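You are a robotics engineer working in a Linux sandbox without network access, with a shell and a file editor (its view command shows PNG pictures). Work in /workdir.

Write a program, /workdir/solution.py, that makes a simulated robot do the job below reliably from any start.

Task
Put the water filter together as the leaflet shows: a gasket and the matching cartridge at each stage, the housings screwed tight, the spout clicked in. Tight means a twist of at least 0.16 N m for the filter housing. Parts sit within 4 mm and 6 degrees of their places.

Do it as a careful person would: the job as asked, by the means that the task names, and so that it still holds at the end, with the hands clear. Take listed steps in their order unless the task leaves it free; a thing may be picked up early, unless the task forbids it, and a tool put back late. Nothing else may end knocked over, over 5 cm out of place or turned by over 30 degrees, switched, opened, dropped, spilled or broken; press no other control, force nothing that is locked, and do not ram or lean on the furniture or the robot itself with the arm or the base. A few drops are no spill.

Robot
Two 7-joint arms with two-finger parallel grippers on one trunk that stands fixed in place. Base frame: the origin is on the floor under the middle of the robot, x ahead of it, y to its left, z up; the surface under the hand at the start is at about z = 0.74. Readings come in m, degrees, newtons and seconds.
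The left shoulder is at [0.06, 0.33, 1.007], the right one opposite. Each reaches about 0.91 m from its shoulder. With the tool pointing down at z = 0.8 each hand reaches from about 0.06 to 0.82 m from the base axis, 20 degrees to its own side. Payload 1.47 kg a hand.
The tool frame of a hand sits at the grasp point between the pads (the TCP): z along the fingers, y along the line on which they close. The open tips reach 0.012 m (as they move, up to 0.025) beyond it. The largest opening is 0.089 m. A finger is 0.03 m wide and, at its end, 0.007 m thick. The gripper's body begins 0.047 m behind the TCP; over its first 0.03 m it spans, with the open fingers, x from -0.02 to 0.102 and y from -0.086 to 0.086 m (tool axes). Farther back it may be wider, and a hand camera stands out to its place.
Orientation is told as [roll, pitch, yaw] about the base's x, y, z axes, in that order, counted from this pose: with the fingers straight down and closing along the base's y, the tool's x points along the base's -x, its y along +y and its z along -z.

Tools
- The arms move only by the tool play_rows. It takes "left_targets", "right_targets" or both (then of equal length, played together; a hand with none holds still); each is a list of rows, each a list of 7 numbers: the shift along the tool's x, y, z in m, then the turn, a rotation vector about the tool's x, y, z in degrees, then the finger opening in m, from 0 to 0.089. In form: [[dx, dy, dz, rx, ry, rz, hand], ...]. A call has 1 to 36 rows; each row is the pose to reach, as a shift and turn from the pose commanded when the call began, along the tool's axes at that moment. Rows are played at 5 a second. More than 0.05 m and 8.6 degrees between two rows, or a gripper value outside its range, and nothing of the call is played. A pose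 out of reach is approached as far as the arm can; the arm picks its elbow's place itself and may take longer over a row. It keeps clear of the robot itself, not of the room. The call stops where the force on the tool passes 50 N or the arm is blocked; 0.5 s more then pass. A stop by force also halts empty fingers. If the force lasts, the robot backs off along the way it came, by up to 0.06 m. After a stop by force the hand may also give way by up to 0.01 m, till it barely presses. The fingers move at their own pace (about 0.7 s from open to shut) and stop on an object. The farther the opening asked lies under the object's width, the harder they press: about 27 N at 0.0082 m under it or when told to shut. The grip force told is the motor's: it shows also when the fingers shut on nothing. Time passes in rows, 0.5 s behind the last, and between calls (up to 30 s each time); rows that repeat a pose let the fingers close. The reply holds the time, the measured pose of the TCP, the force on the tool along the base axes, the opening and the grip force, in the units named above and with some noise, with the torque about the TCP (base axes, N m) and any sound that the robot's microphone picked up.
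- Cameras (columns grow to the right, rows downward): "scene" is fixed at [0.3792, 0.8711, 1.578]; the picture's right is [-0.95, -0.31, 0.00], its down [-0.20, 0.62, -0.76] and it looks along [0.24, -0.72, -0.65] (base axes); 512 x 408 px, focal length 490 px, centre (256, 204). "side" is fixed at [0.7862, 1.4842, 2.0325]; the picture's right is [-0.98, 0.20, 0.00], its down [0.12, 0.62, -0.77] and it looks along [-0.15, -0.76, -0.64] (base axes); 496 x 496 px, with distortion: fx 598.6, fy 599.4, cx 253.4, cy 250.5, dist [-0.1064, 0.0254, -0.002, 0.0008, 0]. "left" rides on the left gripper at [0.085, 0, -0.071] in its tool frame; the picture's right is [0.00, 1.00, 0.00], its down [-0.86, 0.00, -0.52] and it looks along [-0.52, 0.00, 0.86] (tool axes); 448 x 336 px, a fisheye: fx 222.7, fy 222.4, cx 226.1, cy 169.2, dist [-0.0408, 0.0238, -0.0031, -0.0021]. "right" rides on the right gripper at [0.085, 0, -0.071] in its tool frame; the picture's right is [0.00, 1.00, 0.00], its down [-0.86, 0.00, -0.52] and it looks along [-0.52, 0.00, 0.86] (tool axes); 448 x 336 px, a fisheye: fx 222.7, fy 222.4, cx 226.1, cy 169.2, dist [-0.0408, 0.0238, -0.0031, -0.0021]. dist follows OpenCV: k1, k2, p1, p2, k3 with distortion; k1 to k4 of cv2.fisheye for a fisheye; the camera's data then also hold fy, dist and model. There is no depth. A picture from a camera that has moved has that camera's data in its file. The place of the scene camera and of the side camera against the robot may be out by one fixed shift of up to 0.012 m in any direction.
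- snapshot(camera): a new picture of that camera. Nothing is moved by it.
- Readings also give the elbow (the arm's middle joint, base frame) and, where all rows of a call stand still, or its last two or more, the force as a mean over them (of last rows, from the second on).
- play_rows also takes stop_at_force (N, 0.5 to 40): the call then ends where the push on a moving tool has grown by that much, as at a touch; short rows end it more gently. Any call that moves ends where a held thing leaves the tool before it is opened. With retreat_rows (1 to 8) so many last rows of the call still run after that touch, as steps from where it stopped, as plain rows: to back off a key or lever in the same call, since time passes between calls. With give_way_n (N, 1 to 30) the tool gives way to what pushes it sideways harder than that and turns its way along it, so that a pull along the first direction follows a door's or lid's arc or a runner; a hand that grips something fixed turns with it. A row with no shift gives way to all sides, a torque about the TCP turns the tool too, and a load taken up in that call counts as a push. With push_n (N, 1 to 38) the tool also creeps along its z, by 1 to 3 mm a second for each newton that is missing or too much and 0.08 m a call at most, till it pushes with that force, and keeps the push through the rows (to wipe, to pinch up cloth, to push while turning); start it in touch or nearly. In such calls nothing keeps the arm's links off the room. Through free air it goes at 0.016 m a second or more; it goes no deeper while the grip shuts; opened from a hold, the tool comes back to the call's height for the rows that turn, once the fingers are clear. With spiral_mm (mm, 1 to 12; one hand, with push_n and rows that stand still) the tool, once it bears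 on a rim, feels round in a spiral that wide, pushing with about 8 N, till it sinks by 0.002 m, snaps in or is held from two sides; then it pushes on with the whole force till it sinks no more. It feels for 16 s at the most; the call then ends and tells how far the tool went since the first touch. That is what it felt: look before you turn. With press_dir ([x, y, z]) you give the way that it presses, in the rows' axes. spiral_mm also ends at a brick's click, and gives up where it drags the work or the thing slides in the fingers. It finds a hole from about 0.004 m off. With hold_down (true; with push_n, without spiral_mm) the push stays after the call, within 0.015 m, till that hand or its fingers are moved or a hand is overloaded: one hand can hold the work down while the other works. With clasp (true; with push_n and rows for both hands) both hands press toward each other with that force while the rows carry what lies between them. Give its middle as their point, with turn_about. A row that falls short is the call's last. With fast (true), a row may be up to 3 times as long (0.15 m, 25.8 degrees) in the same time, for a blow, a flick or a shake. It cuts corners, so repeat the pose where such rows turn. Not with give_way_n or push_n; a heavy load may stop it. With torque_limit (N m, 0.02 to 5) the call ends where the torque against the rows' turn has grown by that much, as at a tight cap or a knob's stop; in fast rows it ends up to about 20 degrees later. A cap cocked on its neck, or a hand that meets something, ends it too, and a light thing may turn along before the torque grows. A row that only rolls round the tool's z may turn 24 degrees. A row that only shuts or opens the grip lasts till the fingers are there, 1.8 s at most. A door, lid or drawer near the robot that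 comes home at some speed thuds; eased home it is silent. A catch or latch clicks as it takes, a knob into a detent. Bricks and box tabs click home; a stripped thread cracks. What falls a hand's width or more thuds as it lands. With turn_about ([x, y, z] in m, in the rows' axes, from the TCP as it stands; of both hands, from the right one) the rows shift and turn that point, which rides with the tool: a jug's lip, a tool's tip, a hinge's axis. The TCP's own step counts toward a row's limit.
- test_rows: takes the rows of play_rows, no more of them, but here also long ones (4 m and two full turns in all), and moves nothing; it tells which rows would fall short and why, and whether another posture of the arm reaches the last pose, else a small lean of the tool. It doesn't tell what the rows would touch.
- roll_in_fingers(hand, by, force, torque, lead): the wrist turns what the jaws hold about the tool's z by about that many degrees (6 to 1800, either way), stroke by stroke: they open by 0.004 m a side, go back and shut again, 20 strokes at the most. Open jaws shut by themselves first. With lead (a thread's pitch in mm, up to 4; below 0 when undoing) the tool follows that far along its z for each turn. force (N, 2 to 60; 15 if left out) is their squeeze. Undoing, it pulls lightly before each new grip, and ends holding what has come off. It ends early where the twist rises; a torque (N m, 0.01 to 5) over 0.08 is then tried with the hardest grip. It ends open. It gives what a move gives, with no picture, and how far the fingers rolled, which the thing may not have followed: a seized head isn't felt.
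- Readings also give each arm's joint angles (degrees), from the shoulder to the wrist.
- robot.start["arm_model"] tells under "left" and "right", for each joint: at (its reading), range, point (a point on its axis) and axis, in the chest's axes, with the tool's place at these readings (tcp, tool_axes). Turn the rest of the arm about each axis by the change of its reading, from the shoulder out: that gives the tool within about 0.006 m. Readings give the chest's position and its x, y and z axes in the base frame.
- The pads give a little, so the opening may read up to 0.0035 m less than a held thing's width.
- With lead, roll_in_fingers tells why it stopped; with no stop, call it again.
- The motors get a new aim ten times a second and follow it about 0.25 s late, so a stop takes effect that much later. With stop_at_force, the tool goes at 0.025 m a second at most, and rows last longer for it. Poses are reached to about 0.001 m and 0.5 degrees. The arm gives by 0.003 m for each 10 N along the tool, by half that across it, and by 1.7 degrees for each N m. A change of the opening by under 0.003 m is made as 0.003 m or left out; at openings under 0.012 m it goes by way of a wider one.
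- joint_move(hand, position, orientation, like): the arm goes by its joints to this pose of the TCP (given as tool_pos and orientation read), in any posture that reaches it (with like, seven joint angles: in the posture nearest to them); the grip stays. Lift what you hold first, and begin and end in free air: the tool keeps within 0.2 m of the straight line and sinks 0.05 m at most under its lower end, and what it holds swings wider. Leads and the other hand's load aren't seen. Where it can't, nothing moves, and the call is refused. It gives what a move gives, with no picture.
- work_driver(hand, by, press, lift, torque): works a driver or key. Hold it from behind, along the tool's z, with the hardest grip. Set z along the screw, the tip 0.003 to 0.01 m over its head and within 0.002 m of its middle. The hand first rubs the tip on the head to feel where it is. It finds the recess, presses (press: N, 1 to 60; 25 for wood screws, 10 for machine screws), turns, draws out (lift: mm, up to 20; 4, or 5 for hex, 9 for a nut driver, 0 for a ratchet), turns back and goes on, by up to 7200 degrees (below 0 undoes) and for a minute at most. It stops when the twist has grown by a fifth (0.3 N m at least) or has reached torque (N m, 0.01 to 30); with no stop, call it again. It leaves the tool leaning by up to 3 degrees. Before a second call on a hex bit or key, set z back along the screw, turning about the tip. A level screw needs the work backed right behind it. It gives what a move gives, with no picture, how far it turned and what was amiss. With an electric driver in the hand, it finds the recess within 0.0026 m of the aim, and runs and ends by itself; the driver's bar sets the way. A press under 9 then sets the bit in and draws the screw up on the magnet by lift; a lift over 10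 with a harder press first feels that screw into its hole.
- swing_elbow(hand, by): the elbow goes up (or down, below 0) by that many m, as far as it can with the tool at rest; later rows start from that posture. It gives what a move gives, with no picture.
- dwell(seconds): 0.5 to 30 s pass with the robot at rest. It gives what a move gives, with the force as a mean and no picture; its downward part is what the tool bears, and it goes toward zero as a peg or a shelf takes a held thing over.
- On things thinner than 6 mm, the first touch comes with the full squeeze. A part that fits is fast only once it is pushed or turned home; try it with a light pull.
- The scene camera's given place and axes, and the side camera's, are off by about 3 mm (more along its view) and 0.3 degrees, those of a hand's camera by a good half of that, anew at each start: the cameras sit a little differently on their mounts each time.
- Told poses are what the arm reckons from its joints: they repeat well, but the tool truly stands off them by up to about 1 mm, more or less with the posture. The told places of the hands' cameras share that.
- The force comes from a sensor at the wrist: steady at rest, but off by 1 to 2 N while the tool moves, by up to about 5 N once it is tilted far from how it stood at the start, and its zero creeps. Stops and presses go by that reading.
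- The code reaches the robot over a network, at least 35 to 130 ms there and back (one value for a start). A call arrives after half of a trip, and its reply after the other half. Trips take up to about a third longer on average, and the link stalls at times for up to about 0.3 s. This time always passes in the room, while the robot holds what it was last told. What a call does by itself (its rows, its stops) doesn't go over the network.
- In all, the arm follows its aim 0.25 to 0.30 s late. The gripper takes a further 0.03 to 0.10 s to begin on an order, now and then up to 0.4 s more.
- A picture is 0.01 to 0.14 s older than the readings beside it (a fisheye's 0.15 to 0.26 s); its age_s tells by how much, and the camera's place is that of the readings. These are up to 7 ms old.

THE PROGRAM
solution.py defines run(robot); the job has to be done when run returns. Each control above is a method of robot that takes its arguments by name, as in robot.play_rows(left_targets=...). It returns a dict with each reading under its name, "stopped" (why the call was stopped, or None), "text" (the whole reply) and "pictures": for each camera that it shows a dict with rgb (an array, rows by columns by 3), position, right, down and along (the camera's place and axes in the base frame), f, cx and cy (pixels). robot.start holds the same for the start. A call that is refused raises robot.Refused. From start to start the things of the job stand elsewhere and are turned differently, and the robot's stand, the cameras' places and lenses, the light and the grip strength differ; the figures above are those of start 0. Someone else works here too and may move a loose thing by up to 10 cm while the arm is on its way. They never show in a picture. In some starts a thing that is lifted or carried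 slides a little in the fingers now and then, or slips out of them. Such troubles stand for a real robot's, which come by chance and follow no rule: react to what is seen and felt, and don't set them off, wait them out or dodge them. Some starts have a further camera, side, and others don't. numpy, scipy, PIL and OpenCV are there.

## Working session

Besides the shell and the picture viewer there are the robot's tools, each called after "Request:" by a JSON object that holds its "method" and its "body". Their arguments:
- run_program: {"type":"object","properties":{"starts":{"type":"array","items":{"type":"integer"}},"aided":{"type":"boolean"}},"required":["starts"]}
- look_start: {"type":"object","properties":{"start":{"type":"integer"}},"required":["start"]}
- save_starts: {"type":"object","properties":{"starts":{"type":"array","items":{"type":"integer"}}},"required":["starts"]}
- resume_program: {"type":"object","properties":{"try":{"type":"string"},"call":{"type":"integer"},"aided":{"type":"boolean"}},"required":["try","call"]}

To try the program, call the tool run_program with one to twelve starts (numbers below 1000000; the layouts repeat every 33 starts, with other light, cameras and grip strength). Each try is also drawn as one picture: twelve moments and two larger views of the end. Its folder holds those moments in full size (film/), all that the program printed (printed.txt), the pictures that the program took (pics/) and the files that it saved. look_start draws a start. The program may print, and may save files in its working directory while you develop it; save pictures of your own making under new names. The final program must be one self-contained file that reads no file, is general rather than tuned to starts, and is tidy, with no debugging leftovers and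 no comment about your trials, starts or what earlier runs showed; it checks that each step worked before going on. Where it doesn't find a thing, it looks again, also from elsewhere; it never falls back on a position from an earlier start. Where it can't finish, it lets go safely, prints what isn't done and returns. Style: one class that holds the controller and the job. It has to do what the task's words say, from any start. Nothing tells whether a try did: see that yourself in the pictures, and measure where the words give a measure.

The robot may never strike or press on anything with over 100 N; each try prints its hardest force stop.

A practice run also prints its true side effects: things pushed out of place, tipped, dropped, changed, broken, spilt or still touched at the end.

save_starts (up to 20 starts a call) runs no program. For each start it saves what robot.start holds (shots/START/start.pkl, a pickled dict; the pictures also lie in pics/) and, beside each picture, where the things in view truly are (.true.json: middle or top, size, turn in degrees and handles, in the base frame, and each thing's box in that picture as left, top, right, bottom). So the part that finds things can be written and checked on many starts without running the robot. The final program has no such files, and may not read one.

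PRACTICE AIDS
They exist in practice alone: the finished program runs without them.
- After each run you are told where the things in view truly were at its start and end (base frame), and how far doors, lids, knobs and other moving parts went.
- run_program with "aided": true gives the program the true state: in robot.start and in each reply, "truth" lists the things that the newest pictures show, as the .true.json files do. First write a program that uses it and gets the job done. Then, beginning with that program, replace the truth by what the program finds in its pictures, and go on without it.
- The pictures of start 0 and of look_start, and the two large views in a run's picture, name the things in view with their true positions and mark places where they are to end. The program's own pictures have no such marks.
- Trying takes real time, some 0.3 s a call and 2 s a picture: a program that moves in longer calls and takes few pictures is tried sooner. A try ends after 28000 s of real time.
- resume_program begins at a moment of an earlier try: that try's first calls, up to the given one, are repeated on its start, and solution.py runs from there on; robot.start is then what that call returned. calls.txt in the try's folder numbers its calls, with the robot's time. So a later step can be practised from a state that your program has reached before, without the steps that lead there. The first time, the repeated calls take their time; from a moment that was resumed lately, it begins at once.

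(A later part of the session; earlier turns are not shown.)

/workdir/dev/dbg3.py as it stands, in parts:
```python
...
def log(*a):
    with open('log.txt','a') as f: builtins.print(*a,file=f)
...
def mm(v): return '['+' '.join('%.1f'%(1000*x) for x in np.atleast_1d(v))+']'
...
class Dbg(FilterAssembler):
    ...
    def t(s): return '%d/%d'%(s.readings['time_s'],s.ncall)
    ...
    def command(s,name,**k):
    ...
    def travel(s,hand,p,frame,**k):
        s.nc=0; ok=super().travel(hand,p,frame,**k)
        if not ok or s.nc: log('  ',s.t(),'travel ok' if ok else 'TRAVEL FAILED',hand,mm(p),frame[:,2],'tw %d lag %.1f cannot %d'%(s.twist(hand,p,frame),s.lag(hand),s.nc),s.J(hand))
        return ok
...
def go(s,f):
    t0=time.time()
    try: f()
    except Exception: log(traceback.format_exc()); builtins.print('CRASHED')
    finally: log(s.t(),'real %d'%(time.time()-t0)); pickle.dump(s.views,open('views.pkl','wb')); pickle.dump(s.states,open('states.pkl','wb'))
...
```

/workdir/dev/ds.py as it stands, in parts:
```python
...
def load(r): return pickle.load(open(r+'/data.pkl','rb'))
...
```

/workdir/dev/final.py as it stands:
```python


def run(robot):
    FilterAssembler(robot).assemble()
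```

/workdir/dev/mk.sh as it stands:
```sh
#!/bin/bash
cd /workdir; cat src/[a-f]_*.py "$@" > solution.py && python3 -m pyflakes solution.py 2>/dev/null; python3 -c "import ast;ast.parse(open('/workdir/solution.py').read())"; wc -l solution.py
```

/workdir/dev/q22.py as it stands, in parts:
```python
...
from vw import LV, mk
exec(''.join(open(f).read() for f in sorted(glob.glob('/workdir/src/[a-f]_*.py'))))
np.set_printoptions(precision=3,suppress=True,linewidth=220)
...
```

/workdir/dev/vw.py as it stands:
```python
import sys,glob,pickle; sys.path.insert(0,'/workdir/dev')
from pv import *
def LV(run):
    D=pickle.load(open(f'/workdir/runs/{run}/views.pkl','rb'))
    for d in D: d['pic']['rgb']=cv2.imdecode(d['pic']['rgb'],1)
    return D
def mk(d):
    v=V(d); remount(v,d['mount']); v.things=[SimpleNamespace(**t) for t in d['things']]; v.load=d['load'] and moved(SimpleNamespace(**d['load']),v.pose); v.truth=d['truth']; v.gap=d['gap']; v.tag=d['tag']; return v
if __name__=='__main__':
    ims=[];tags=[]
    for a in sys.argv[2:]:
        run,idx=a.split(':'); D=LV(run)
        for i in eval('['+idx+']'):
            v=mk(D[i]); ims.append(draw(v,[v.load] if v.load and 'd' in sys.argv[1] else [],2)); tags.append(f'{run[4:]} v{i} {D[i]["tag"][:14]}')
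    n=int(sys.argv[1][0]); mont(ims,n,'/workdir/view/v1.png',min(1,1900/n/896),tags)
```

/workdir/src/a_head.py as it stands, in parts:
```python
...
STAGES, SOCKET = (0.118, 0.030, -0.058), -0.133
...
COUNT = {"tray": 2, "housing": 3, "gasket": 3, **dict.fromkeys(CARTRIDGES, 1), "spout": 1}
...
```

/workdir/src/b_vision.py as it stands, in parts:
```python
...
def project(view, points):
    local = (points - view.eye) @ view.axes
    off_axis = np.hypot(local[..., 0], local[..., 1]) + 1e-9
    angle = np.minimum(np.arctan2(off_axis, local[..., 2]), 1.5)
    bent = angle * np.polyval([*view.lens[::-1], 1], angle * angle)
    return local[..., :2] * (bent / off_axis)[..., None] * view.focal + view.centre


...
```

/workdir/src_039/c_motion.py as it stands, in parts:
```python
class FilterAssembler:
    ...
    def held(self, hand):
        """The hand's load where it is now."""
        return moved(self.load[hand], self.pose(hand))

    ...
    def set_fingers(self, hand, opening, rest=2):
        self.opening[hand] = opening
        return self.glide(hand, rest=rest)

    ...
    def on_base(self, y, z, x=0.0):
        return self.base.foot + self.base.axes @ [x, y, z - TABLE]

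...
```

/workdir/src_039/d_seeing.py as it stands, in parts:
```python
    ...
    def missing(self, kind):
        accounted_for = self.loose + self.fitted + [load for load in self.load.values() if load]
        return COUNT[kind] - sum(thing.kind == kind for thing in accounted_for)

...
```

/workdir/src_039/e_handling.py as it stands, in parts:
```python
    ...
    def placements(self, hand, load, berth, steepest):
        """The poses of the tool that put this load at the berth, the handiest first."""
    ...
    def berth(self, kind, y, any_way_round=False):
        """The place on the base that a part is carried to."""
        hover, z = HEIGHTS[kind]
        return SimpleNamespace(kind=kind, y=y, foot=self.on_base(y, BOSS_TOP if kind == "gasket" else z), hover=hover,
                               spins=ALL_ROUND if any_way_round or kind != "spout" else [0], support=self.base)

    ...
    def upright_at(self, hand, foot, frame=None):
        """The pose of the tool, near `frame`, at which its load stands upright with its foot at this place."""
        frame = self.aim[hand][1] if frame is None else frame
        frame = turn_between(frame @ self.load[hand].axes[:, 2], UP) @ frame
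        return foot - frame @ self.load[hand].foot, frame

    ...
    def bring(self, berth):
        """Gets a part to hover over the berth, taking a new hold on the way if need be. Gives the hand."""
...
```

```bash
cd /workdir/dev; cat > x6.py <<'EOF'

class X(Dbg):
    n=0; c='D'
    def hover(s,hand,berth,*a):
        if berth.kind=='housing':
            rng=s.rng; c=s.c; h=rng.uniform(0.82,0.906)
            p={'D':s.on_base(0.2,h),'F':s.on_base(SOCKET,h),'E':s.on_base(berth.y+rng.choice([-1,1])*rng.uniform(0.01,0.06),0.906)}[c]
            for _,frame in s.placements(hand,s.load[hand],berth,32)[:4]:
                if s.travel(hand,*s.upright_at(hand,p,frame)): break
            else: log('   CANNOT',c); s.c='E'; return False
            s.n+=1
            at=s.held(hand).foot; s.last_seen=at; s.load[hand]=None; s.set_fingers(hand,0.066); s.command('dwell',seconds=4.0)
            T=s.robot.snapshot(camera='scene').get('truth',[]); s.ncall+=1
            now={tuple(np.round(t['centre'],2)):t for t in T if 'housing' in t['name'] or 'cartr' in t['name'] and (t['tilt']>3 or abs(t['centre'][2]-0.835)>0.003)}
            log('   DROP',c,mm(at-[0,s.table_middle,0]),'->',[(t['name'][:3],[int(1000*v) for v in np.array(t['centre'])-[0,s.table_middle,0]],t['tilt']) for k,t in now.items() if not any(np.linalg.norm(np.subtract(k,o))<0.015 for o in s.before)])
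            s.c=rng.choice(list('DDFFE'))
            raise RuntimeError('dropped')
        return super().hover(hand,berth,*a)
    def search(s,kind,near):
        try: super().search(kind,near)
        finally:
            if s.missing(kind): log('   LOST'); COUNT[kind]-=s.missing(kind)
    def play(s):
        if not s.n: s.rng=np.random.default_rng(int(s.robot.start['pictures']['left']['rgb'].sum())); s.c=s.rng.choice(list('DF'))
        if COUNT['housing'] and s.n<5 and s.readings['time_s']<1300:
            s.before=[t['centre'] for t in s.robot.snapshot(camera='scene').get('truth',[]) if 'cartr' in t['name'] or abs(t['centre'][1]-s.table_middle)>0.25 or t['centre'][2]<0.7]; s.ncall+=1
            s.bring(s.berth('housing',{'D':STAGES[0],'F':STAGES[2],'E':STAGES[s.rng.integers(3)]}[s.c]))
    def steps(s): S=super().steps(); return S[:1]+S[4:7]+[('a',s.play),('b',s.play)]
def print(*a): log('!!',*a)
def run(robot):
    s=X(robot); go(s,s.assemble)
EOF
cd ..; dev/mk.sh dev/dbg3.py dev/x6.py
```

```text
1667 solution.py
```

Request:
{"method": "run_program", "body": {"starts": [0,6,10,12,14,17,23,25], "aided": true}}

```text
start 0: the program ran to its end; ended at 671 s after 478 calls; force stops 0; side effects: none; picture: runs/043_start0/film.png
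truly, at the start (base frame, m): rubber gasket middle [0.667, 0.41, 0.755], turned -85.0 degrees; sediment cartridge middle [0.775, 0.302, 0.791], turned 160.0 degrees; rubber gasket middle [0.675, 0.322, 0.755], turned -85.0 degrees; carbon cartridge middle [0.767, 0.243, 0.791], turned -85.0 degrees; rubber gasket middle [0.684, 0.235, 0.755], turned -85.0 degrees; mineral cartridge middle [0.756, 0.437, 0.791], turned -18.0 degrees; filter housing middle [0.745, -0.277, 0.804], turned -84.0 degrees; filter housing middle [0.754, -0.364, 0.804], turned -84.0 degrees; filter housing middle [0.689, -0.474, 0.804], turned -34.0 degrees; gooseneck spout middle [0.64, -0.332, 0.837], turned -84.0 degrees; filter base middle [0.645, -0.012, 0.772], turned -90.0 degrees; parts tray middle [0.724, -0.367, 0.759], turned -84.0 degrees
truly, at the end (base frame, m): rubber gasket middle [0.667, 0.41, 0.755], turned -85.0 degrees; sediment cartridge middle [0.646, 0.106, 0.835], turned 138.0 degrees; rubber gasket middle [0.675, 0.322, 0.755], turned -85.0 degrees; carbon cartridge middle [0.645, 0.017, 0.835], turned -105.0 degrees; rubber gasket middle [0.684, 0.235, 0.755], turned -85.0 degrees; mineral cartridge middle [0.646, -0.07, 0.835], turned -67.0 degrees; filter housing middle [0.636, 0.093, 0.91], turned 135.0 degrees; filter housing middle [0.74, -0.148, 0.786], turned -99.0 degrees; filter housing middle [0.567, -0.156, 0.79], turned -168.0 degrees; gooseneck spout middle [0.64, -0.332, 0.837], turned -84.0 degrees
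truly, parts that move: tall freezer door turns from 0 (shut) to 112 (open) degrees: 0 at the start, 0 to 0 on the way, 0 at the end

start 6: the program ran to its end; ended at 1088 s after 758 calls; force stops 0; side effects: purifier jar0 on the floor; purifier jar1 on the floor; purifier jar2 on the floor; picture: runs/043_start6/film.png
truly, at the start (base frame, m): rubber gasket middle [0.688, 0.406, 0.755], turned -92.0 degrees; sediment cartridge middle [0.769, 0.316, 0.791], turned -92.0 degrees; rubber gasket middle [0.685, 0.318, 0.755], turned -92.0 degrees; carbon cartridge middle [0.766, 0.228, 0.791], turned -92.0 degrees; rubber gasket middle [0.682, 0.23, 0.755], turned -92.0 degrees; mineral cartridge middle [0.772, 0.404, 0.791], turned -92.0 degrees; filter housing middle [0.76, -0.264, 0.804], turned -96.0 degrees; filter housing middle [0.769, -0.361, 0.804], turned -74.0 degrees; filter housing middle [0.743, -0.44, 0.804], turned -96.0 degrees; gooseneck spout middle [0.646, -0.298, 0.837], turned -95.0 degrees; filter base middle [0.645, -0.012, 0.772], turned -90.0 degrees
truly, at the end (base frame, m): rubber gasket middle [0.69, 0.411, 0.755], turned -92.0 degrees; sediment cartridge middle [0.645, 0.106, 0.835], turned -60.0 degrees; rubber gasket middle [0.687, 0.323, 0.755], turned -92.0 degrees; carbon cartridge middle [0.645, 0.018, 0.835], turned -98.0 degrees; rubber gasket middle [0.837, 0.099, 0.742], turned 83.0 degrees; mineral cartridge middle [0.645, -0.07, 0.835], turned -144.0 degrees; filter housing middle [0.199, 0.22, 0.029], turned -95.0 degrees; filter housing middle [0.201, -0.44, 0.029], turned -89.0 degrees; filter housing middle [0.696, -0.207, 0.029], turned -22.0 degrees; gooseneck spout middle [0.646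, -0.298, 0.837], turned -95.0 degrees

start 10: the program ran to its end; ended at 392 s after 300 calls; force stops 0; side effects: none; picture: runs/043_start10/film.png
truly, at the start (base frame, m): rubber gasket middle [0.668, 0.416, 0.755], turned -94.0 degrees; sediment cartridge middle [0.732, 0.338, 0.791], turned 84.0 degrees; rubber gasket middle [0.663, 0.328, 0.755], turned -94.0 degrees; carbon cartridge middle [0.741, 0.235, 0.791], turned -94.0 degrees; rubber gasket middle [0.657, 0.24, 0.755], turned -94.0 degrees; mineral cartridge middle [0.752, 0.411, 0.791], turned -94.0 degrees; filter housing middle [0.759, -0.251, 0.804], turned -97.0 degrees; filter housing middle [0.757, -0.349, 0.804], turned 82.0 degrees; filter housing middle [0.739, -0.426, 0.804], turned -97.0 degrees; gooseneck spout middle [0.645, -0.282, 0.837], turned -97.0 degrees
truly, at the end (base frame, m): rubber gasket middle [0.668, 0.416, 0.755], turned -94.0 degrees; sediment cartridge middle [0.732, 0.338, 0.791], turned 84.0 degrees; rubber gasket middle [0.663, 0.328, 0.755], turned -94.0 degrees; carbon cartridge middle [0.741, 0.235, 0.791], turned -94.0 degrees; rubber gasket middle [0.657, 0.24, 0.755], turned -94.0 degrees; mineral cartridge middle [0.518, 0.198, 0.758], turned -55.0 degrees; filter housing middle [0.759, -0.251, 0.804], turned -97.0 degrees; filter housing middle [0.757, -0.349, 0.804], turned 82.0 degrees; filter housing middle [0.739, -0.426, 0.804], turned -97.0 degrees; gooseneck spout middle [0.645, -0.282, 0.837], turned -97.0 degrees

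start 12: the program ran to its end; ended at 822 s after 584 calls; force stops 0; side effects: purifier jar2 on the floor; picture: runs/043_start12/film.png
truly, at the start (base frame, m): rubber gasket middle [0.67, 0.37, 0.755], turned -92.0 degrees; sediment cartridge middle [0.732, 0.303, 0.791], turned 145.0 degrees; rubber gasket middle [0.667, 0.282, 0.755], turned -92.0 degrees; carbon cartridge middle [0.751, 0.214, 0.791], turned 136.0 degrees; rubber gasket middle [0.663, 0.195, 0.755], turned -92.0 degrees; mineral cartridge middle [0.764, 0.383, 0.791], turned -87.0 degrees; filter housing middle [0.745, -0.293, 0.804], turned -179.0 degrees; filter housing middle [0.735, -0.391, 0.804], turned -90.0 degrees; filter housing middle [0.735, -0.479, 0.804], turned -90.0 degrees; gooseneck spout middle [0.625, -0.347, 0.837], turned -90.0 degrees; filter base middle [0.645, -0.062, 0.772], turned -90.0 degrees
truly, at the end (base frame, m): rubber gasket middle [0.671, 0.372, 0.755], turned -93.0 degrees; sediment cartridge middle [0.645, 0.056, 0.835], turned 122.0 degrees; rubber gasket middle [0.668, 0.283, 0.755], turned -92.0 degrees; carbon cartridge middle [0.645, -0.032, 0.835], turned 124.0 degrees; rubber gasket middle [0.663, 0.199, 0.755], turned -91.0 degrees; mineral cartridge middle [0.645, -0.12, 0.835], turned -129.0 degrees; filter housing middle [0.794, -0.044, 0.769], turned -107.0 degrees; filter housing middle [0.656, -0.199, 0.833], turned -62.0 degrees; filter housing middle [-0.009, -0.43, 0.029], turned 91.0 degrees; gooseneck spout middle [0.625, -0.347, 0.837], turned -90.0 degrees

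start 14: the program ran to its end; ended at 688 s after 518 calls; force stops 0; side effects: none; picture: runs/043_start14/film.png
truly, at the start (base frame, m): rubber gasket middle [0.667, 0.399, 0.755], turned -90.0 degrees; sediment cartridge middle [0.735, 0.311, 0.791], turned -172.0 degrees; rubber gasket middle [0.667, 0.311, 0.755], turned -90.0 degrees; carbon cartridge middle [0.75, 0.222, 0.791], turned -90.0 degrees; rubber gasket middle [0.666, 0.223, 0.755], turned -90.0 degrees; mineral cartridge middle [0.751, 0.398, 0.791], turned -90.0 degrees; filter housing middle [0.747, -0.231, 0.804], turned -124.0 degrees; filter housing middle [0.756, -0.334, 0.804], turned -85.0 degrees; filter housing middle [0.764, -0.421, 0.804], turned -85.0 degrees; gooseneck spout middle [0.642, -0.3, 0.837], turned -85.0 degrees
truly, at the end (base frame, m): rubber gasket middle [0.667, 0.399, 0.755], turned -90.0 degrees; sediment cartridge middle [0.645, 0.107, 0.835], turned 174.0 degrees; rubber gasket middle [0.667, 0.311, 0.755], turned -90.0 degrees; carbon cartridge middle [0.645, 0.018, 0.835], turned 180.0 degrees; rubber gasket middle [0.666, 0.223, 0.755], turned -90.0 degrees; mineral cartridge middle [0.645, -0.07, 0.835], turned -135.0 degrees; filter housing middle [0.752, -0.04, 0.784], turned 100.0 degrees; filter housing middle [0.908, 0.168, 0.769], turned 124.0 degrees; filter housing middle [0.566, -0.161, 0.789], turned -74.0 degrees; gooseneck spout middle [0.642, -0.3, 0.837], turned -85.0 degrees

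start 17: the program ran to its end; ended at 716 s after 496 calls; force stops 0; side effects: none; picture: runs/043_start17/film.png
truly, at the start (base frame, m): rubber gasket middle [0.663, 0.304, 0.755], turned -90.0 degrees; sediment cartridge middle [0.728, 0.213, 0.791], turned 10.0 degrees; rubber gasket middle [0.663, 0.216, 0.755], turned -90.0 degrees; carbon cartridge middle [0.747, 0.128, 0.791], turned -90.0 degrees; rubber gasket middle [0.663, 0.128, 0.755], turned -90.0 degrees; mineral cartridge middle [0.732, 0.274, 0.791], turned -4.0 degrees; filter housing middle [0.756, -0.365, 0.804], turned -95.0 degrees; filter housing middle [0.749, -0.453, 0.804], turned -95.0 degrees; filter housing middle [0.741, -0.541, 0.804], turned -95.0 degrees; gooseneck spout middle [0.643, -0.4, 0.837], turned -95.0 degrees; parts tray middle [0.705, 0.216, 0.746], turned -90.0 degrees; filter base middle [0.645, -0.112, 0.772], turned -90.0 degrees
truly, at the end (base frame, m): rubber gasket middle [0.665, 0.302, 0.755], turned -88.0 degrees; sediment cartridge middle [0.645, 0.006, 0.835], turned 9.0 degrees; rubber gasket middle [0.664, 0.217, 0.755], turned -90.0 degrees; carbon cartridge middle [0.645, -0.081, 0.835], turned -118.0 degrees; rubber gasket middle [0.674, 0.121, 0.754], turned -127.0 degrees; mineral cartridge middle [0.645, -0.17, 0.835], turned -90.0 degrees; filter housing middle [0.645, -0.245, 0.833], turned -75.0 degrees; filter housing middle [0.737, 0.11, 0.779], turned 81.0 degrees; filter housing middle [0.628, 0.118, 0.781], turned -169.0 degrees; gooseneck spout middle [0.643, -0.4, 0.837], turned -95.0 degrees

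start 23: the program ran to its end; ended at 1012 s after 680 calls; force stops 0; side effects: purifier jar0 on the floor; picture: runs/043_start23/film.png
truly, at the start (base frame, m): rubber gasket middle [0.664, 0.398, 0.755], turned -89.0 degrees; sediment cartridge middle [0.755, 0.334, 0.791], turned 104.0 degrees; rubber gasket middle [0.665, 0.31, 0.755], turned -89.0 degrees; carbon cartridge middle [0.766, 0.22, 0.791], turned -71.0 degrees; rubber gasket middle [0.667, 0.222, 0.755], turned -89.0 degrees; mineral cartridge middle [0.748, 0.399, 0.791], turned -89.0 degrees; filter housing middle [0.738, -0.286, 0.804], turned -86.0 degrees; filter housing middle [0.745, -0.374, 0.804], turned -86.0 degrees; filter housing middle [0.673, -0.424, 0.773], turned 95.0 degrees; gooseneck spout middle [0.632, -0.338, 0.837], turned -86.0 degrees; filter base middle [0.645, -0.012, 0.772], turned -90.0 degrees; parts tray middle [0.707, 0.31, 0.746], turned -89.0 degrees
truly, at the end (base frame, m): rubber gasket middle [0.667, 0.404, 0.755], turned -90.0 degrees; sediment cartridge middle [0.646, 0.107, 0.835], turned 91.0 degrees; rubber gasket middle [0.667, 0.316, 0.755], turned -90.0 degrees; carbon cartridge middle [0.645, 0.018, 0.835], turned -84.0 degrees; rubber gasket middle [0.672, 0.239, 0.755], turned -85.0 degrees; mineral cartridge middle [0.646, -0.069, 0.835], turned -134.0 degrees; filter housing middle [0.247, -0.287, 0.029], turned -172.0 degrees; filter housing middle [0.462, 0.347, 0.768], turned -180.0 degrees; filter housing middle [0.673, -0.424, 0.773], turned 95.0 degrees; gooseneck spout middle [0.632, -0.338, 0.837], turned -86.0 degrees

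start 25: the program ran to its end; ended at 735 s after 582 calls; force stops 0; side effects: none; picture: runs/043_start25/film.png
truly, at the start (base frame, m): rubber gasket middle [0.659, 0.426, 0.755], turned -86.0 degrees; sediment cartridge middle [0.759, 0.32, 0.791], turned 58.0 degrees; rubber gasket middle [0.665, 0.338, 0.755], turned -86.0 degrees; carbon cartridge middle [0.755, 0.256, 0.791], turned -86.0 degrees; rubber gasket middle [0.671, 0.251, 0.755], turned -86.0 degrees; mineral cartridge middle [0.756, 0.456, 0.791], turned -38.0 degrees; filter housing middle [0.715, -0.248, 0.773], turned 1.0 degrees; filter housing middle [0.743, -0.355, 0.804], turned -95.0 degrees; filter housing middle [0.662, -0.451, 0.804], turned 102.0 degrees; gooseneck spout middle [0.637, -0.301, 0.837], turned -95.0 degrees; filter base middle [0.645, -0.012, 0.772], turned -90.0 degrees; parts tray middle [0.707, 0.341, 0.746], turned -86.0 degrees
truly, at the end (base frame, m): rubber gasket middle [0.659, 0.426, 0.755], turned -86.0 degrees; sediment cartridge middle [0.646, 0.107, 0.835], turned 39.0 degrees; rubber gasket middle [0.665, 0.338, 0.755], turned -86.0 degrees; carbon cartridge middle [0.646, 0.018, 0.835], turned -90.0 degrees; rubber gasket middle [0.671, 0.251, 0.755], turned -86.0 degrees; mineral cartridge middle [0.645, -0.069, 0.835], turned -87.0 degrees; filter housing middle [0.649, -0.144, 0.833], turned 159.0 degrees; filter housing middle [0.814, -0.044, 0.769], turned -157.0 degrees; filter housing middle [0.744, -0.139, 0.785], turned 95.0 degrees; gooseneck spout middle [0.637, -0.301, 0.837], turned -95.0 degrees
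```

```bash
cd /workdir; dev/mk.sh dev/final.py; grep -h "DROP\|LOST\|CANNOT" runs/043_*/log.txt | cut -c1-200; echo; sed -n '/fit_cartridge/,$p' runs/043_start10/log.txt | cut -c1-210 | head -70
```

```text
1566 solution.py
   CANNOT D
   DROP E [643.3 62.5 906.3] -> [('fil', [644, 64, 941], 3)]
   LOST
   DROP F [644.2 -132.9 883.1] -> [('fil', [636, 105, 910], 91), ('fil', [645, -132, 833], 0)]
   LOST
   DROP F [643.1 -132.6 853.1] -> [('fil', [636, 105, 910], 91), ('fil', [740, -135, 786], 109), ('fil', [567, -143, 790], 114)]
   DROP F [643.3 -133.1 854.3] -> [('fil', [643, -131, 833], 0)]
   LOST
   DROP F [643.0 -132.6 837.2] -> [('fil', [794, 18, 769], 90), ('fil', [650, -131, 833], 0)]
   LOST
   CANNOT D
   DROP E [643.9 161.5 906.2] -> [('fil', [794, 18, 769], 90), ('fil', [650, -131, 833], 0), ('fil', [712, 261, 777], 94)]
   DROP F [643.6 -132.2 903.7] -> [('fil', [794, 18, 769], 90), ('fil', [650, -131, 833], 0), ('fil', [644, -129, 954], 0)]
   LOST
   DROP F [644.6 -134.6 837.6] -> [('fil', [645, -133, 833], 0)]
   LOST
   DROP E [645.8 64.1 905.5] -> [('fil', [645, -133, 833], 0), ('fil', [908, 180, 769], 90)]
   LOST
   DROP F [644.5 -134.3 878.9] -> [('fil', [752, -27, 784], 107), ('fil', [908, 180, 769], 90), ('fil', [566, -148, 789], 114)]
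   DROP F [644.7 -131.9 906.0] -> [('fil', [645, -131, 833], 0)]
   LOST
   DROP D [642.8 202.2 834.8] -> [('fil', [645, -131, 833], 0), ('fil', [509, 333, 769], 90)]
   DROP D [642.1 201.4 864.5] -> [('fil', [645, -131, 833], 0), ('fil', [540, 255, 769], 90)]
   CANNOT D
   DROP E [642.8 134.4 905.6] -> [('fil', [645, -131, 833], 0), ('fil', [643, 133, 942], 180)]
   DROP D [641.9 202.7 903.8] -> [('fil', [645, -131, 833], 0), ('fil', [737, 223, 779], 88), ('fil', [628, 231, 781], 90)]
   CANNOT D
   DROP E [644.2 161.9 906.1] -> [('fil', [660, 207, 792], 102)]
   CANNOT D
   DROP E [644.1 157.2 906.0] -> [('fil', [661, 212, 791], 103), ('fil', [460, 336, 768], 89)]
   LOST
   DROP D [644.0 203.5 829.9] -> [('fil', [520, 290, 769], 90)]
   DROP D [644.6 202.8 855.1] -> [('fil', [500, 290, 769], 89), ('fil', [462, 353, 768], 89)]
   DROP E [643.9 46.1 906.0] -> [('fil', [644, 47, 941], 4)]
   DROP F [644.5 -133.0 879.8] -> [('fil', [715, -235, 773], 90), ('fil', [639, -135, 833], 0)]
   LOST
   DROP F [645.3 -131.4 890.4] -> [('fil', [715, -235, 773], 90), ('fil', [814, -31, 769], 90), ('fil', [645, -132, 833], 0)]
   LOST
   DROP F [645.1 -132.4 861.0] -> [('fil', [649, -131, 833], 0), ('fil', [814, -31, 769], 90), ('fil', [744, -126, 785], 108)]
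   DROP F [645.6 -132.0 862.7] -> [('fil', [645, -130, 833], 0)]
   LOST
   DROP F [645.2 -132.2 826.7] -> [('fil', [723, -139, 789], 113), ('fil', [201, -425, 29], 90)]
   CANNOT D
   DROP E [644.4 136.3 905.8] -> [('fil', [723, -139, 789], 113), ('fil', [696, -192, 29], 90)]
   LOST
   DROP D [645.1 202.3 849.2] -> [('fil', [199, 235, 29], 90)]
   LOST

94/59 fit_cartridge(2,) cpu 10
     v19 mineral OK 1 ev 0.99 0.93 0.88 sc 1.37 [752.6 410.8 791.5] err [0.6 -0.2 0.5] tilt 0.0/0
     v20 mineral OK 1 ev 0.99 0.87 0.89 sc 1.31 [752.9 411.3 791.5] err [0.9 0.3 0.5] tilt 0.0/0
   108/71 grip left mineral lean 10 twist 36 gap 0.0352 27.6 miss [0.2 -0.0 -0.5] Fz -0.1
   113/74 play_rows STOP stopped in row 15 (left hand): the held thing left the tool; the commanded pose is now the measured one
!! Trouble: the mineral slipped out of the fingers.
     v22 mineral NO 2 ev 0.99 0.26 0.00 sc 0.26 [645.3 -68.1 832.0] err [120.3 -473.1 45.0] tilt 4.1/0
   127/84 scan (0.35,) {}
     v25 tray OK 3 ev 0.99 0.97 0.88 sc 1.41 [705.8 325.4 740.0] err [0.8 -0.6 0.0] tilt 0.0/0 yaw -3.6/-4.0
     v25 gasket OK 3 ev 0.99 0.79 0.99 sc 1.28 [663.8 328.0 755.0] err [0.8 -0.0 -0.0] tilt 0.0/0
     v25 gasket OK 3 ev 0.99 0.76 0.99 sc 1.25 [658.4 241.3 755.0] err [1.4 1.3 -0.0] tilt 0.0/0
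     v25 gasket OK 3 ev 0.99 0.76 0.98 sc 1.26 [669.1 415.3 755.0] err [1.1 -0.7 -0.0] tilt 0.0/0
     v25 sediment OK 3 ev 0.99 0.90 0.82 sc 1.31 [733.1 337.7 791.5] err [1.1 -0.3 0.5] tilt 0.0/0
     v25 carbon OK 3 ev 0.99 0.91 0.69 sc 1.26 [741.6 235.8 791.5] err [0.6 0.8 0.5] tilt 0.0/0
     v25 mineral OK 3 ev 0.99 0.90 0.80 sc 1.30 [527.3 404.0 787.5] err [2.3 -1.0 0.5] tilt 0.0/0
     v26 mineral OK 1 ev 0.99 0.93 0.90 sc 1.38 [526.8 404.3 787.5] err [1.8 -0.7 0.5] tilt 0.0/0
     v27 mineral OK 1 ev 0.99 0.94 0.91 sc 1.39 [526.9 404.5 787.5] err [1.9 -0.5 0.5] tilt 0.0/0
   152/105 grip left mineral lean 10 twist 106 gap 0.0376 27.8 miss [0.2 -0.0 -0.0] Fz -0.1
   156/108 play_rows STOP stopped in row 9 (left hand): the held thing left the tool; the commanded pose is now the measured one
!! Trouble: the mineral slipped out of the fingers.
   167/114 STRAIGHTEN right J[-138, 47, 140, 132, -28, 87, -119] J[-2, -33, -10, 134, -6, 78, -143]
     v29 mineral NO 2 ev 0.99 0.30 0.00 sc 0.30 [642.8 -69.3 833.6] err [124.8 -267.3 75.6] tilt 3.2/90
   173/120 scan (0.35,) {}
     v32 tray OK 3 ev 0.96 0.96 0.88 sc 1.40 [705.5 325.8 740.0] err [0.5 -0.2 0.0] tilt 0.0/0 yaw -3.6/-4.0
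     v32 gasket OK 3 ev 0.99 0.73 0.99 sc 1.22 [663.6 328.2 755.0] err [0.6 0.2 -0.0] tilt 0.0/0
     v32 gasket OK 3 ev 0.99 0.77 0.99 sc 1.27 [658.3 241.4 755.0] err [1.3 1.4 -0.0] tilt 0.0/0
     v32 gasket OK 3 ev 0.99 0.72 0.98 sc 1.21 [668.9 415.4 755.0] err [0.9 -0.6 -0.0] tilt 0.0/0
     v32 sediment OK 3 ev 0.99 0.88 0.81 sc 1.29 [733.1 338.1 791.5] err [1.1 0.1 0.5] tilt 0.0/0
     v32 carbon OK 3 ev 0.99 0.89 0.68 sc 1.23 [741.3 236.0 791.5] err [0.3 1.0 0.5] tilt 0.0/0
     v32 mineral OK 3 ev 0.98 0.60 0.62 sc 0.91 [522.0 189.7 775.9] err [4.0 -8.3 17.9] tilt 111.3/90
     v33 mineral NO 1 ev 0.99 0.29 0.23 sc 0.40 [519.3 189.7 775.9] err [1.3 -8.3 17.9] tilt 111.3/90
!! Trouble: the mineral is not where it was.
   204/139 STRAIGHTEN right J[-138, 47, 139, 132, -28, 87, -120] J[-2, -33, -10, 134, -6, 78, -143]
     v35 mineral NO 2 ev 0.99 0.28 0.00 sc 0.28 [644.8 -69.1 832.1] err [126.8 -267.1 74.1] tilt 5.9/90
   210/145 scan (0,) {}
     v38 mineral OK 3 ev 0.98 0.56 0.70 sc 0.91 [515.3 188.2 779.9] err [-2.7 -9.8 21.9] tilt 107.5/90
     v39 mineral NO 1 ev 0.99 0.23 0.31 sc 0.38 [513.4 188.5 779.9] err [-4.6 -9.5 21.9] tilt 107.5/90
!! Trouble: the mineral is not where it was.
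     v41 mineral NO 2 ev 0.99 0.25 0.00 sc 0.25 [643.8 -70.0 833.1] err [125.8 -268.0 75.1] tilt 4.4/90
   236/168 scan (0,) {}
     v44 mineral OK 3 ev 0.98 0.67 0.66 sc 1.00 [514.5 188.8 779.9] err [-3.5 -9.2 21.9] tilt 107.5/90
     v45 mineral NO 1 ev 0.99 0.22 0.32 sc 0.39 [513.6 188.9 779.9] err [-4.4 -9.1 21.9] tilt 107.5/90
!! Trouble: the mineral is not where it was.
     v47 mineral NO 2 ev 0.99 0.28 0.00 sc 0.28 [644.8 -69.0 833.1] err [126.8 -267.0 75.1] tilt 5.6/90
   263/191 scan (0,) {}
     v50 mineral OK 3 ev 0.98 0.63 0.62 sc 0.94 [514.3 188.4 780.4] err [-3.7 -9.6 22.4] tilt 107.8/90
     v51 mineral NO 1 ev 0.99 0.22 0.31 sc 0.37 [512.5 189.5 780.4] err [-5.5 -8.5 22.4] tilt 107.8/90
!! Trouble: the mineral is not where it was.
     v53 mineral NO 2 ev 0.99 0.26 0.00 sc 0.26 [643.3 -68.3 834.1] err [125.3 -266.3 76.1] tilt 2.6/90
   289/214 scan (0,) {}
     v56 mineral OK 3 ev 0.98 0.62 0.63 sc 0.93 [514.1 188.8 779.5] err [-3.9 -9.2 21.5] tilt 107.2/90
     v57 mineral NO 1 ev 0.99 0.21 0.33 sc 0.37 [512.5 188.6 779.6] err [-5.5 -9.4 21.6] tilt 107.2/90
!! Trouble: the mineral is not where it was.
     v59 mineral NO 2 ev 0.99 0.26 0.00 sc 0.26 [645.0 -69.4 832.3] err [127.0 -267.4 74.3] tilt 5.5/90
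   318/237 scan (0,) {}
     v62 mineral OK 3 ev 0.98 0.60 0.63 sc 0.91 [514.4 188.0 780.2] err [-3.6 -10.0 22.2] tilt 107.8/90
     v63 mineral NO 1 ev 0.99 0.20 0.33 sc 0.37 [512.9 189.3 780.2] err [-5.1 -8.7 22.2] tilt 107.8/90
!! Trouble: the mineral is not where it was.
     v65 mineral NO 2 ev 0.99 0.28 0.00 sc 0.28 [644.6 -68.6 833.7] err [126.6 -266.6 75.7] tilt 4.0/90
   345/260 scan (0,) {}
     v68 mineral OK 3 ev 0.98 0.59 0.73 sc 0.95 [515.1 187.6 779.6] err [-2.9 -10.4 21.6] tilt 107.6/90
     v69 mineral NO 1 ev 0.99 0.19 0.30 sc 0.34 [514.6 188.8 779.6] err [-3.4 -9.2 21.6] tilt 107.6/90
!! Trouble: the mineral is not where it was.
     v71 mineral NO 2 ev 0.99 0.32 0.00 sc 0.32 [645.9 -69.4 835.7] err [127.9 -267.4 77.7] tilt 9.2/90
   371/283 scan (0,) {}
     v74 mineral OK 3 ev 0.98 0.64 0.65 sc 0.96 [514.6 188.4 779.5] err [-3.4 -9.6 21.5] tilt 107.6/90
     v75 mineral NO 1 ev 0.99 0.18 0.30 sc 0.33 [511.8 189.5 779.5] err [-6.2 -8.5 21.5] tilt 107.6/90
!! Trouble: the mineral is not where it was.
389/298 clear_hands(<bound method Dbg.set_down of <<run_path>.X object at 0x7effc4c3d6a0>>,) cpu 27
!! Not done: seat the right cartridge, seat the middle cartridge, seat the left cartridge, a, b.
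```

```bash
cd /workdir; python3 - <<'EOF'
import json,glob,collections
c=collections.Counter(); ex={}
for s in range(33):
    T={}
    for f in glob.glob(f'shots/{s}/pics/*.true.json'):
        d=json.load(open(f)); L=d if isinstance(d,list) else d.get('things',d)
        for t in L: T[(t['name'],tuple(t['centre']))]=t
    for t in T.values():
        if 'cartr' in t['name'] or 'hous' in t['name']: k=(t['name'],t.get('tilt')); c[k]+=1; ex.setdefault(k,[]).append(s)
for k in sorted(c): print(k,c[k],ex[k][:8] if k[1] else '')
print(t)
EOF
ls view | head -50; grep -n "mineral" runs/042_start10/log.txt | sed -n 1,30p | cut -c1-150
```

```text
('carbon cartridge', 0) 33 
('filter housing', 0) 77 
('filter housing', 89) 1 [5]
('filter housing', 90) 21 [1, 2, 3, 4, 9, 13, 13, 18]
('mineral cartridge', 0) 33 
('sediment cartridge', 0) 33 
{'name': 'gooseneck spout', 'centre': [0.638, -0.363, 0.837], 'size': [0.018, 0.074, 0.187], 'yaw': -86.0, 'tilt': 2, 'foot_top_z': [0.743, 0.932]}
scene_a.png
scene_b.png
scene_c.png
v1.png
v2.png
v3.png
27:     v17 mineral OK 3 ev 0.99 0.88 0.79 sc 1.27 [752.2 409.5 791.5] err [0.2 -1.5 0.5] tilt 0.0/0
30:     v19 mineral OK 1 ev 0.99 0.91 0.89 sc 1.36 [753.6 410.2 791.5] err [1.6 -0.8 0.5] tilt 0.0/0
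31:     v20 mineral OK 1 ev 0.99 0.94 0.89 sc 1.38 [753.4 411.2 791.5] err [1.4 0.2 0.5] tilt 0.0/0
32:   105/72 grip left mineral lean 10 twist 36 gap 0.0352 27.9 miss [0.6 -0.5 0.1] Fz 0.2
34:!! Trouble: the mineral slipped out of the fingers.
35:     v22 mineral NO 2 ev 0.99 0.32 0.00 sc 0.32 [645.4 -70.2 838.4] err [82.4 -532.2 80.4] tilt 6.9/90
43:     v25 mineral OK 3 ev 0.99 0.78 0.80 sc 1.18 [564.6 462.3 756.4] err [1.6 0.3 -1.6] tilt 90.7/90
44:     v26 mineral OK 1 ev 0.99 0.89 0.89 sc 1.34 [564.6 463.9 756.4] err [1.6 1.9 -1.6] tilt 90.7/90
45:     v27 mineral OK 1 ev 0.99 0.84 0.89 sc 1.29 [564.4 464.4 756.4] err [1.4 2.4 -1.6] tilt 90.7/90
46:   146/106 grip left mineral lean 30 twist 90 gap 0.0352 28.0 miss [-0.1 -0.4 0.2] Fz -0.2
54:     v30 mineral OK 1 ev 0.99 0.91 0.91 sc 1.36 [525.9 0.3 787.5] err [-1.1 0.3 0.5] tilt 0.0/180
56:     v31 mineral OK 1 ev 0.99 0.91 0.90 sc 1.36 [525.5 -0.4 787.5] err [-1.5 -0.4 0.5] tilt 0.0/180
57:   207/141 grip right mineral lean 0 twist 39 gap 0.0376 28.3 miss [0.3 -0.6 0.2] Fz 0.1
66:     v34 mineral OK 1 ev 0.99 0.88 0.89 sc 1.32 [644.1 -69.0 834.5] err [-0.9 -0.0 -0.5] tilt 0.5/180
```

```bash
cd /workdir/dev; cat > q23.py <<'EOF'
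import sys,pickle,glob; sys.path.insert(0,'/workdir/dev')
from vw import LV, mk
exec(''.join(open(f).read() for f in sorted(glob.glob('/workdir/src/[a-f]_*.py'))))
ims=[]
for a in sys.argv[1:]:
    run,name,idx=a.split(':'); D=LV(run)
    for i in eval('['+idx+']'):
        v=mk(D[i]); T=[t for t in v.truth if name in t['name']]
        if not T: continue
        t=T[0]; c=project(v,np.array(t['centre'],float)); r=int(0.068*222/np.linalg.norm(np.array(t['centre'])-v.eye))
        im=cv2.getRectSubPix(D[i]['pic']['rgb'],(2*r,2*r),tuple(map(float,c))); im=cv2.resize(im,(380,380),interpolation=cv2.INTER_CUBIC)[...,::-1].copy()
        cv2.putText(im,'%s v%d tilt %d yaw %d'%(run[4:],i,t['tilt'],t['yaw']),(5,18),0,0.55,(0,255,255),2); ims.append(im)
while len(ims)%4: ims.append(0*ims[0])
cv2.imwrite('/workdir/view/v1.png',np.vstack([np.hstack(ims[i:i+4]) for i in range(0,len(ims),4)]))
EOF
python3 q23.py 042_start10:mineral:19,20,26,27,30,31,34,35
```

```text
(no output)
```

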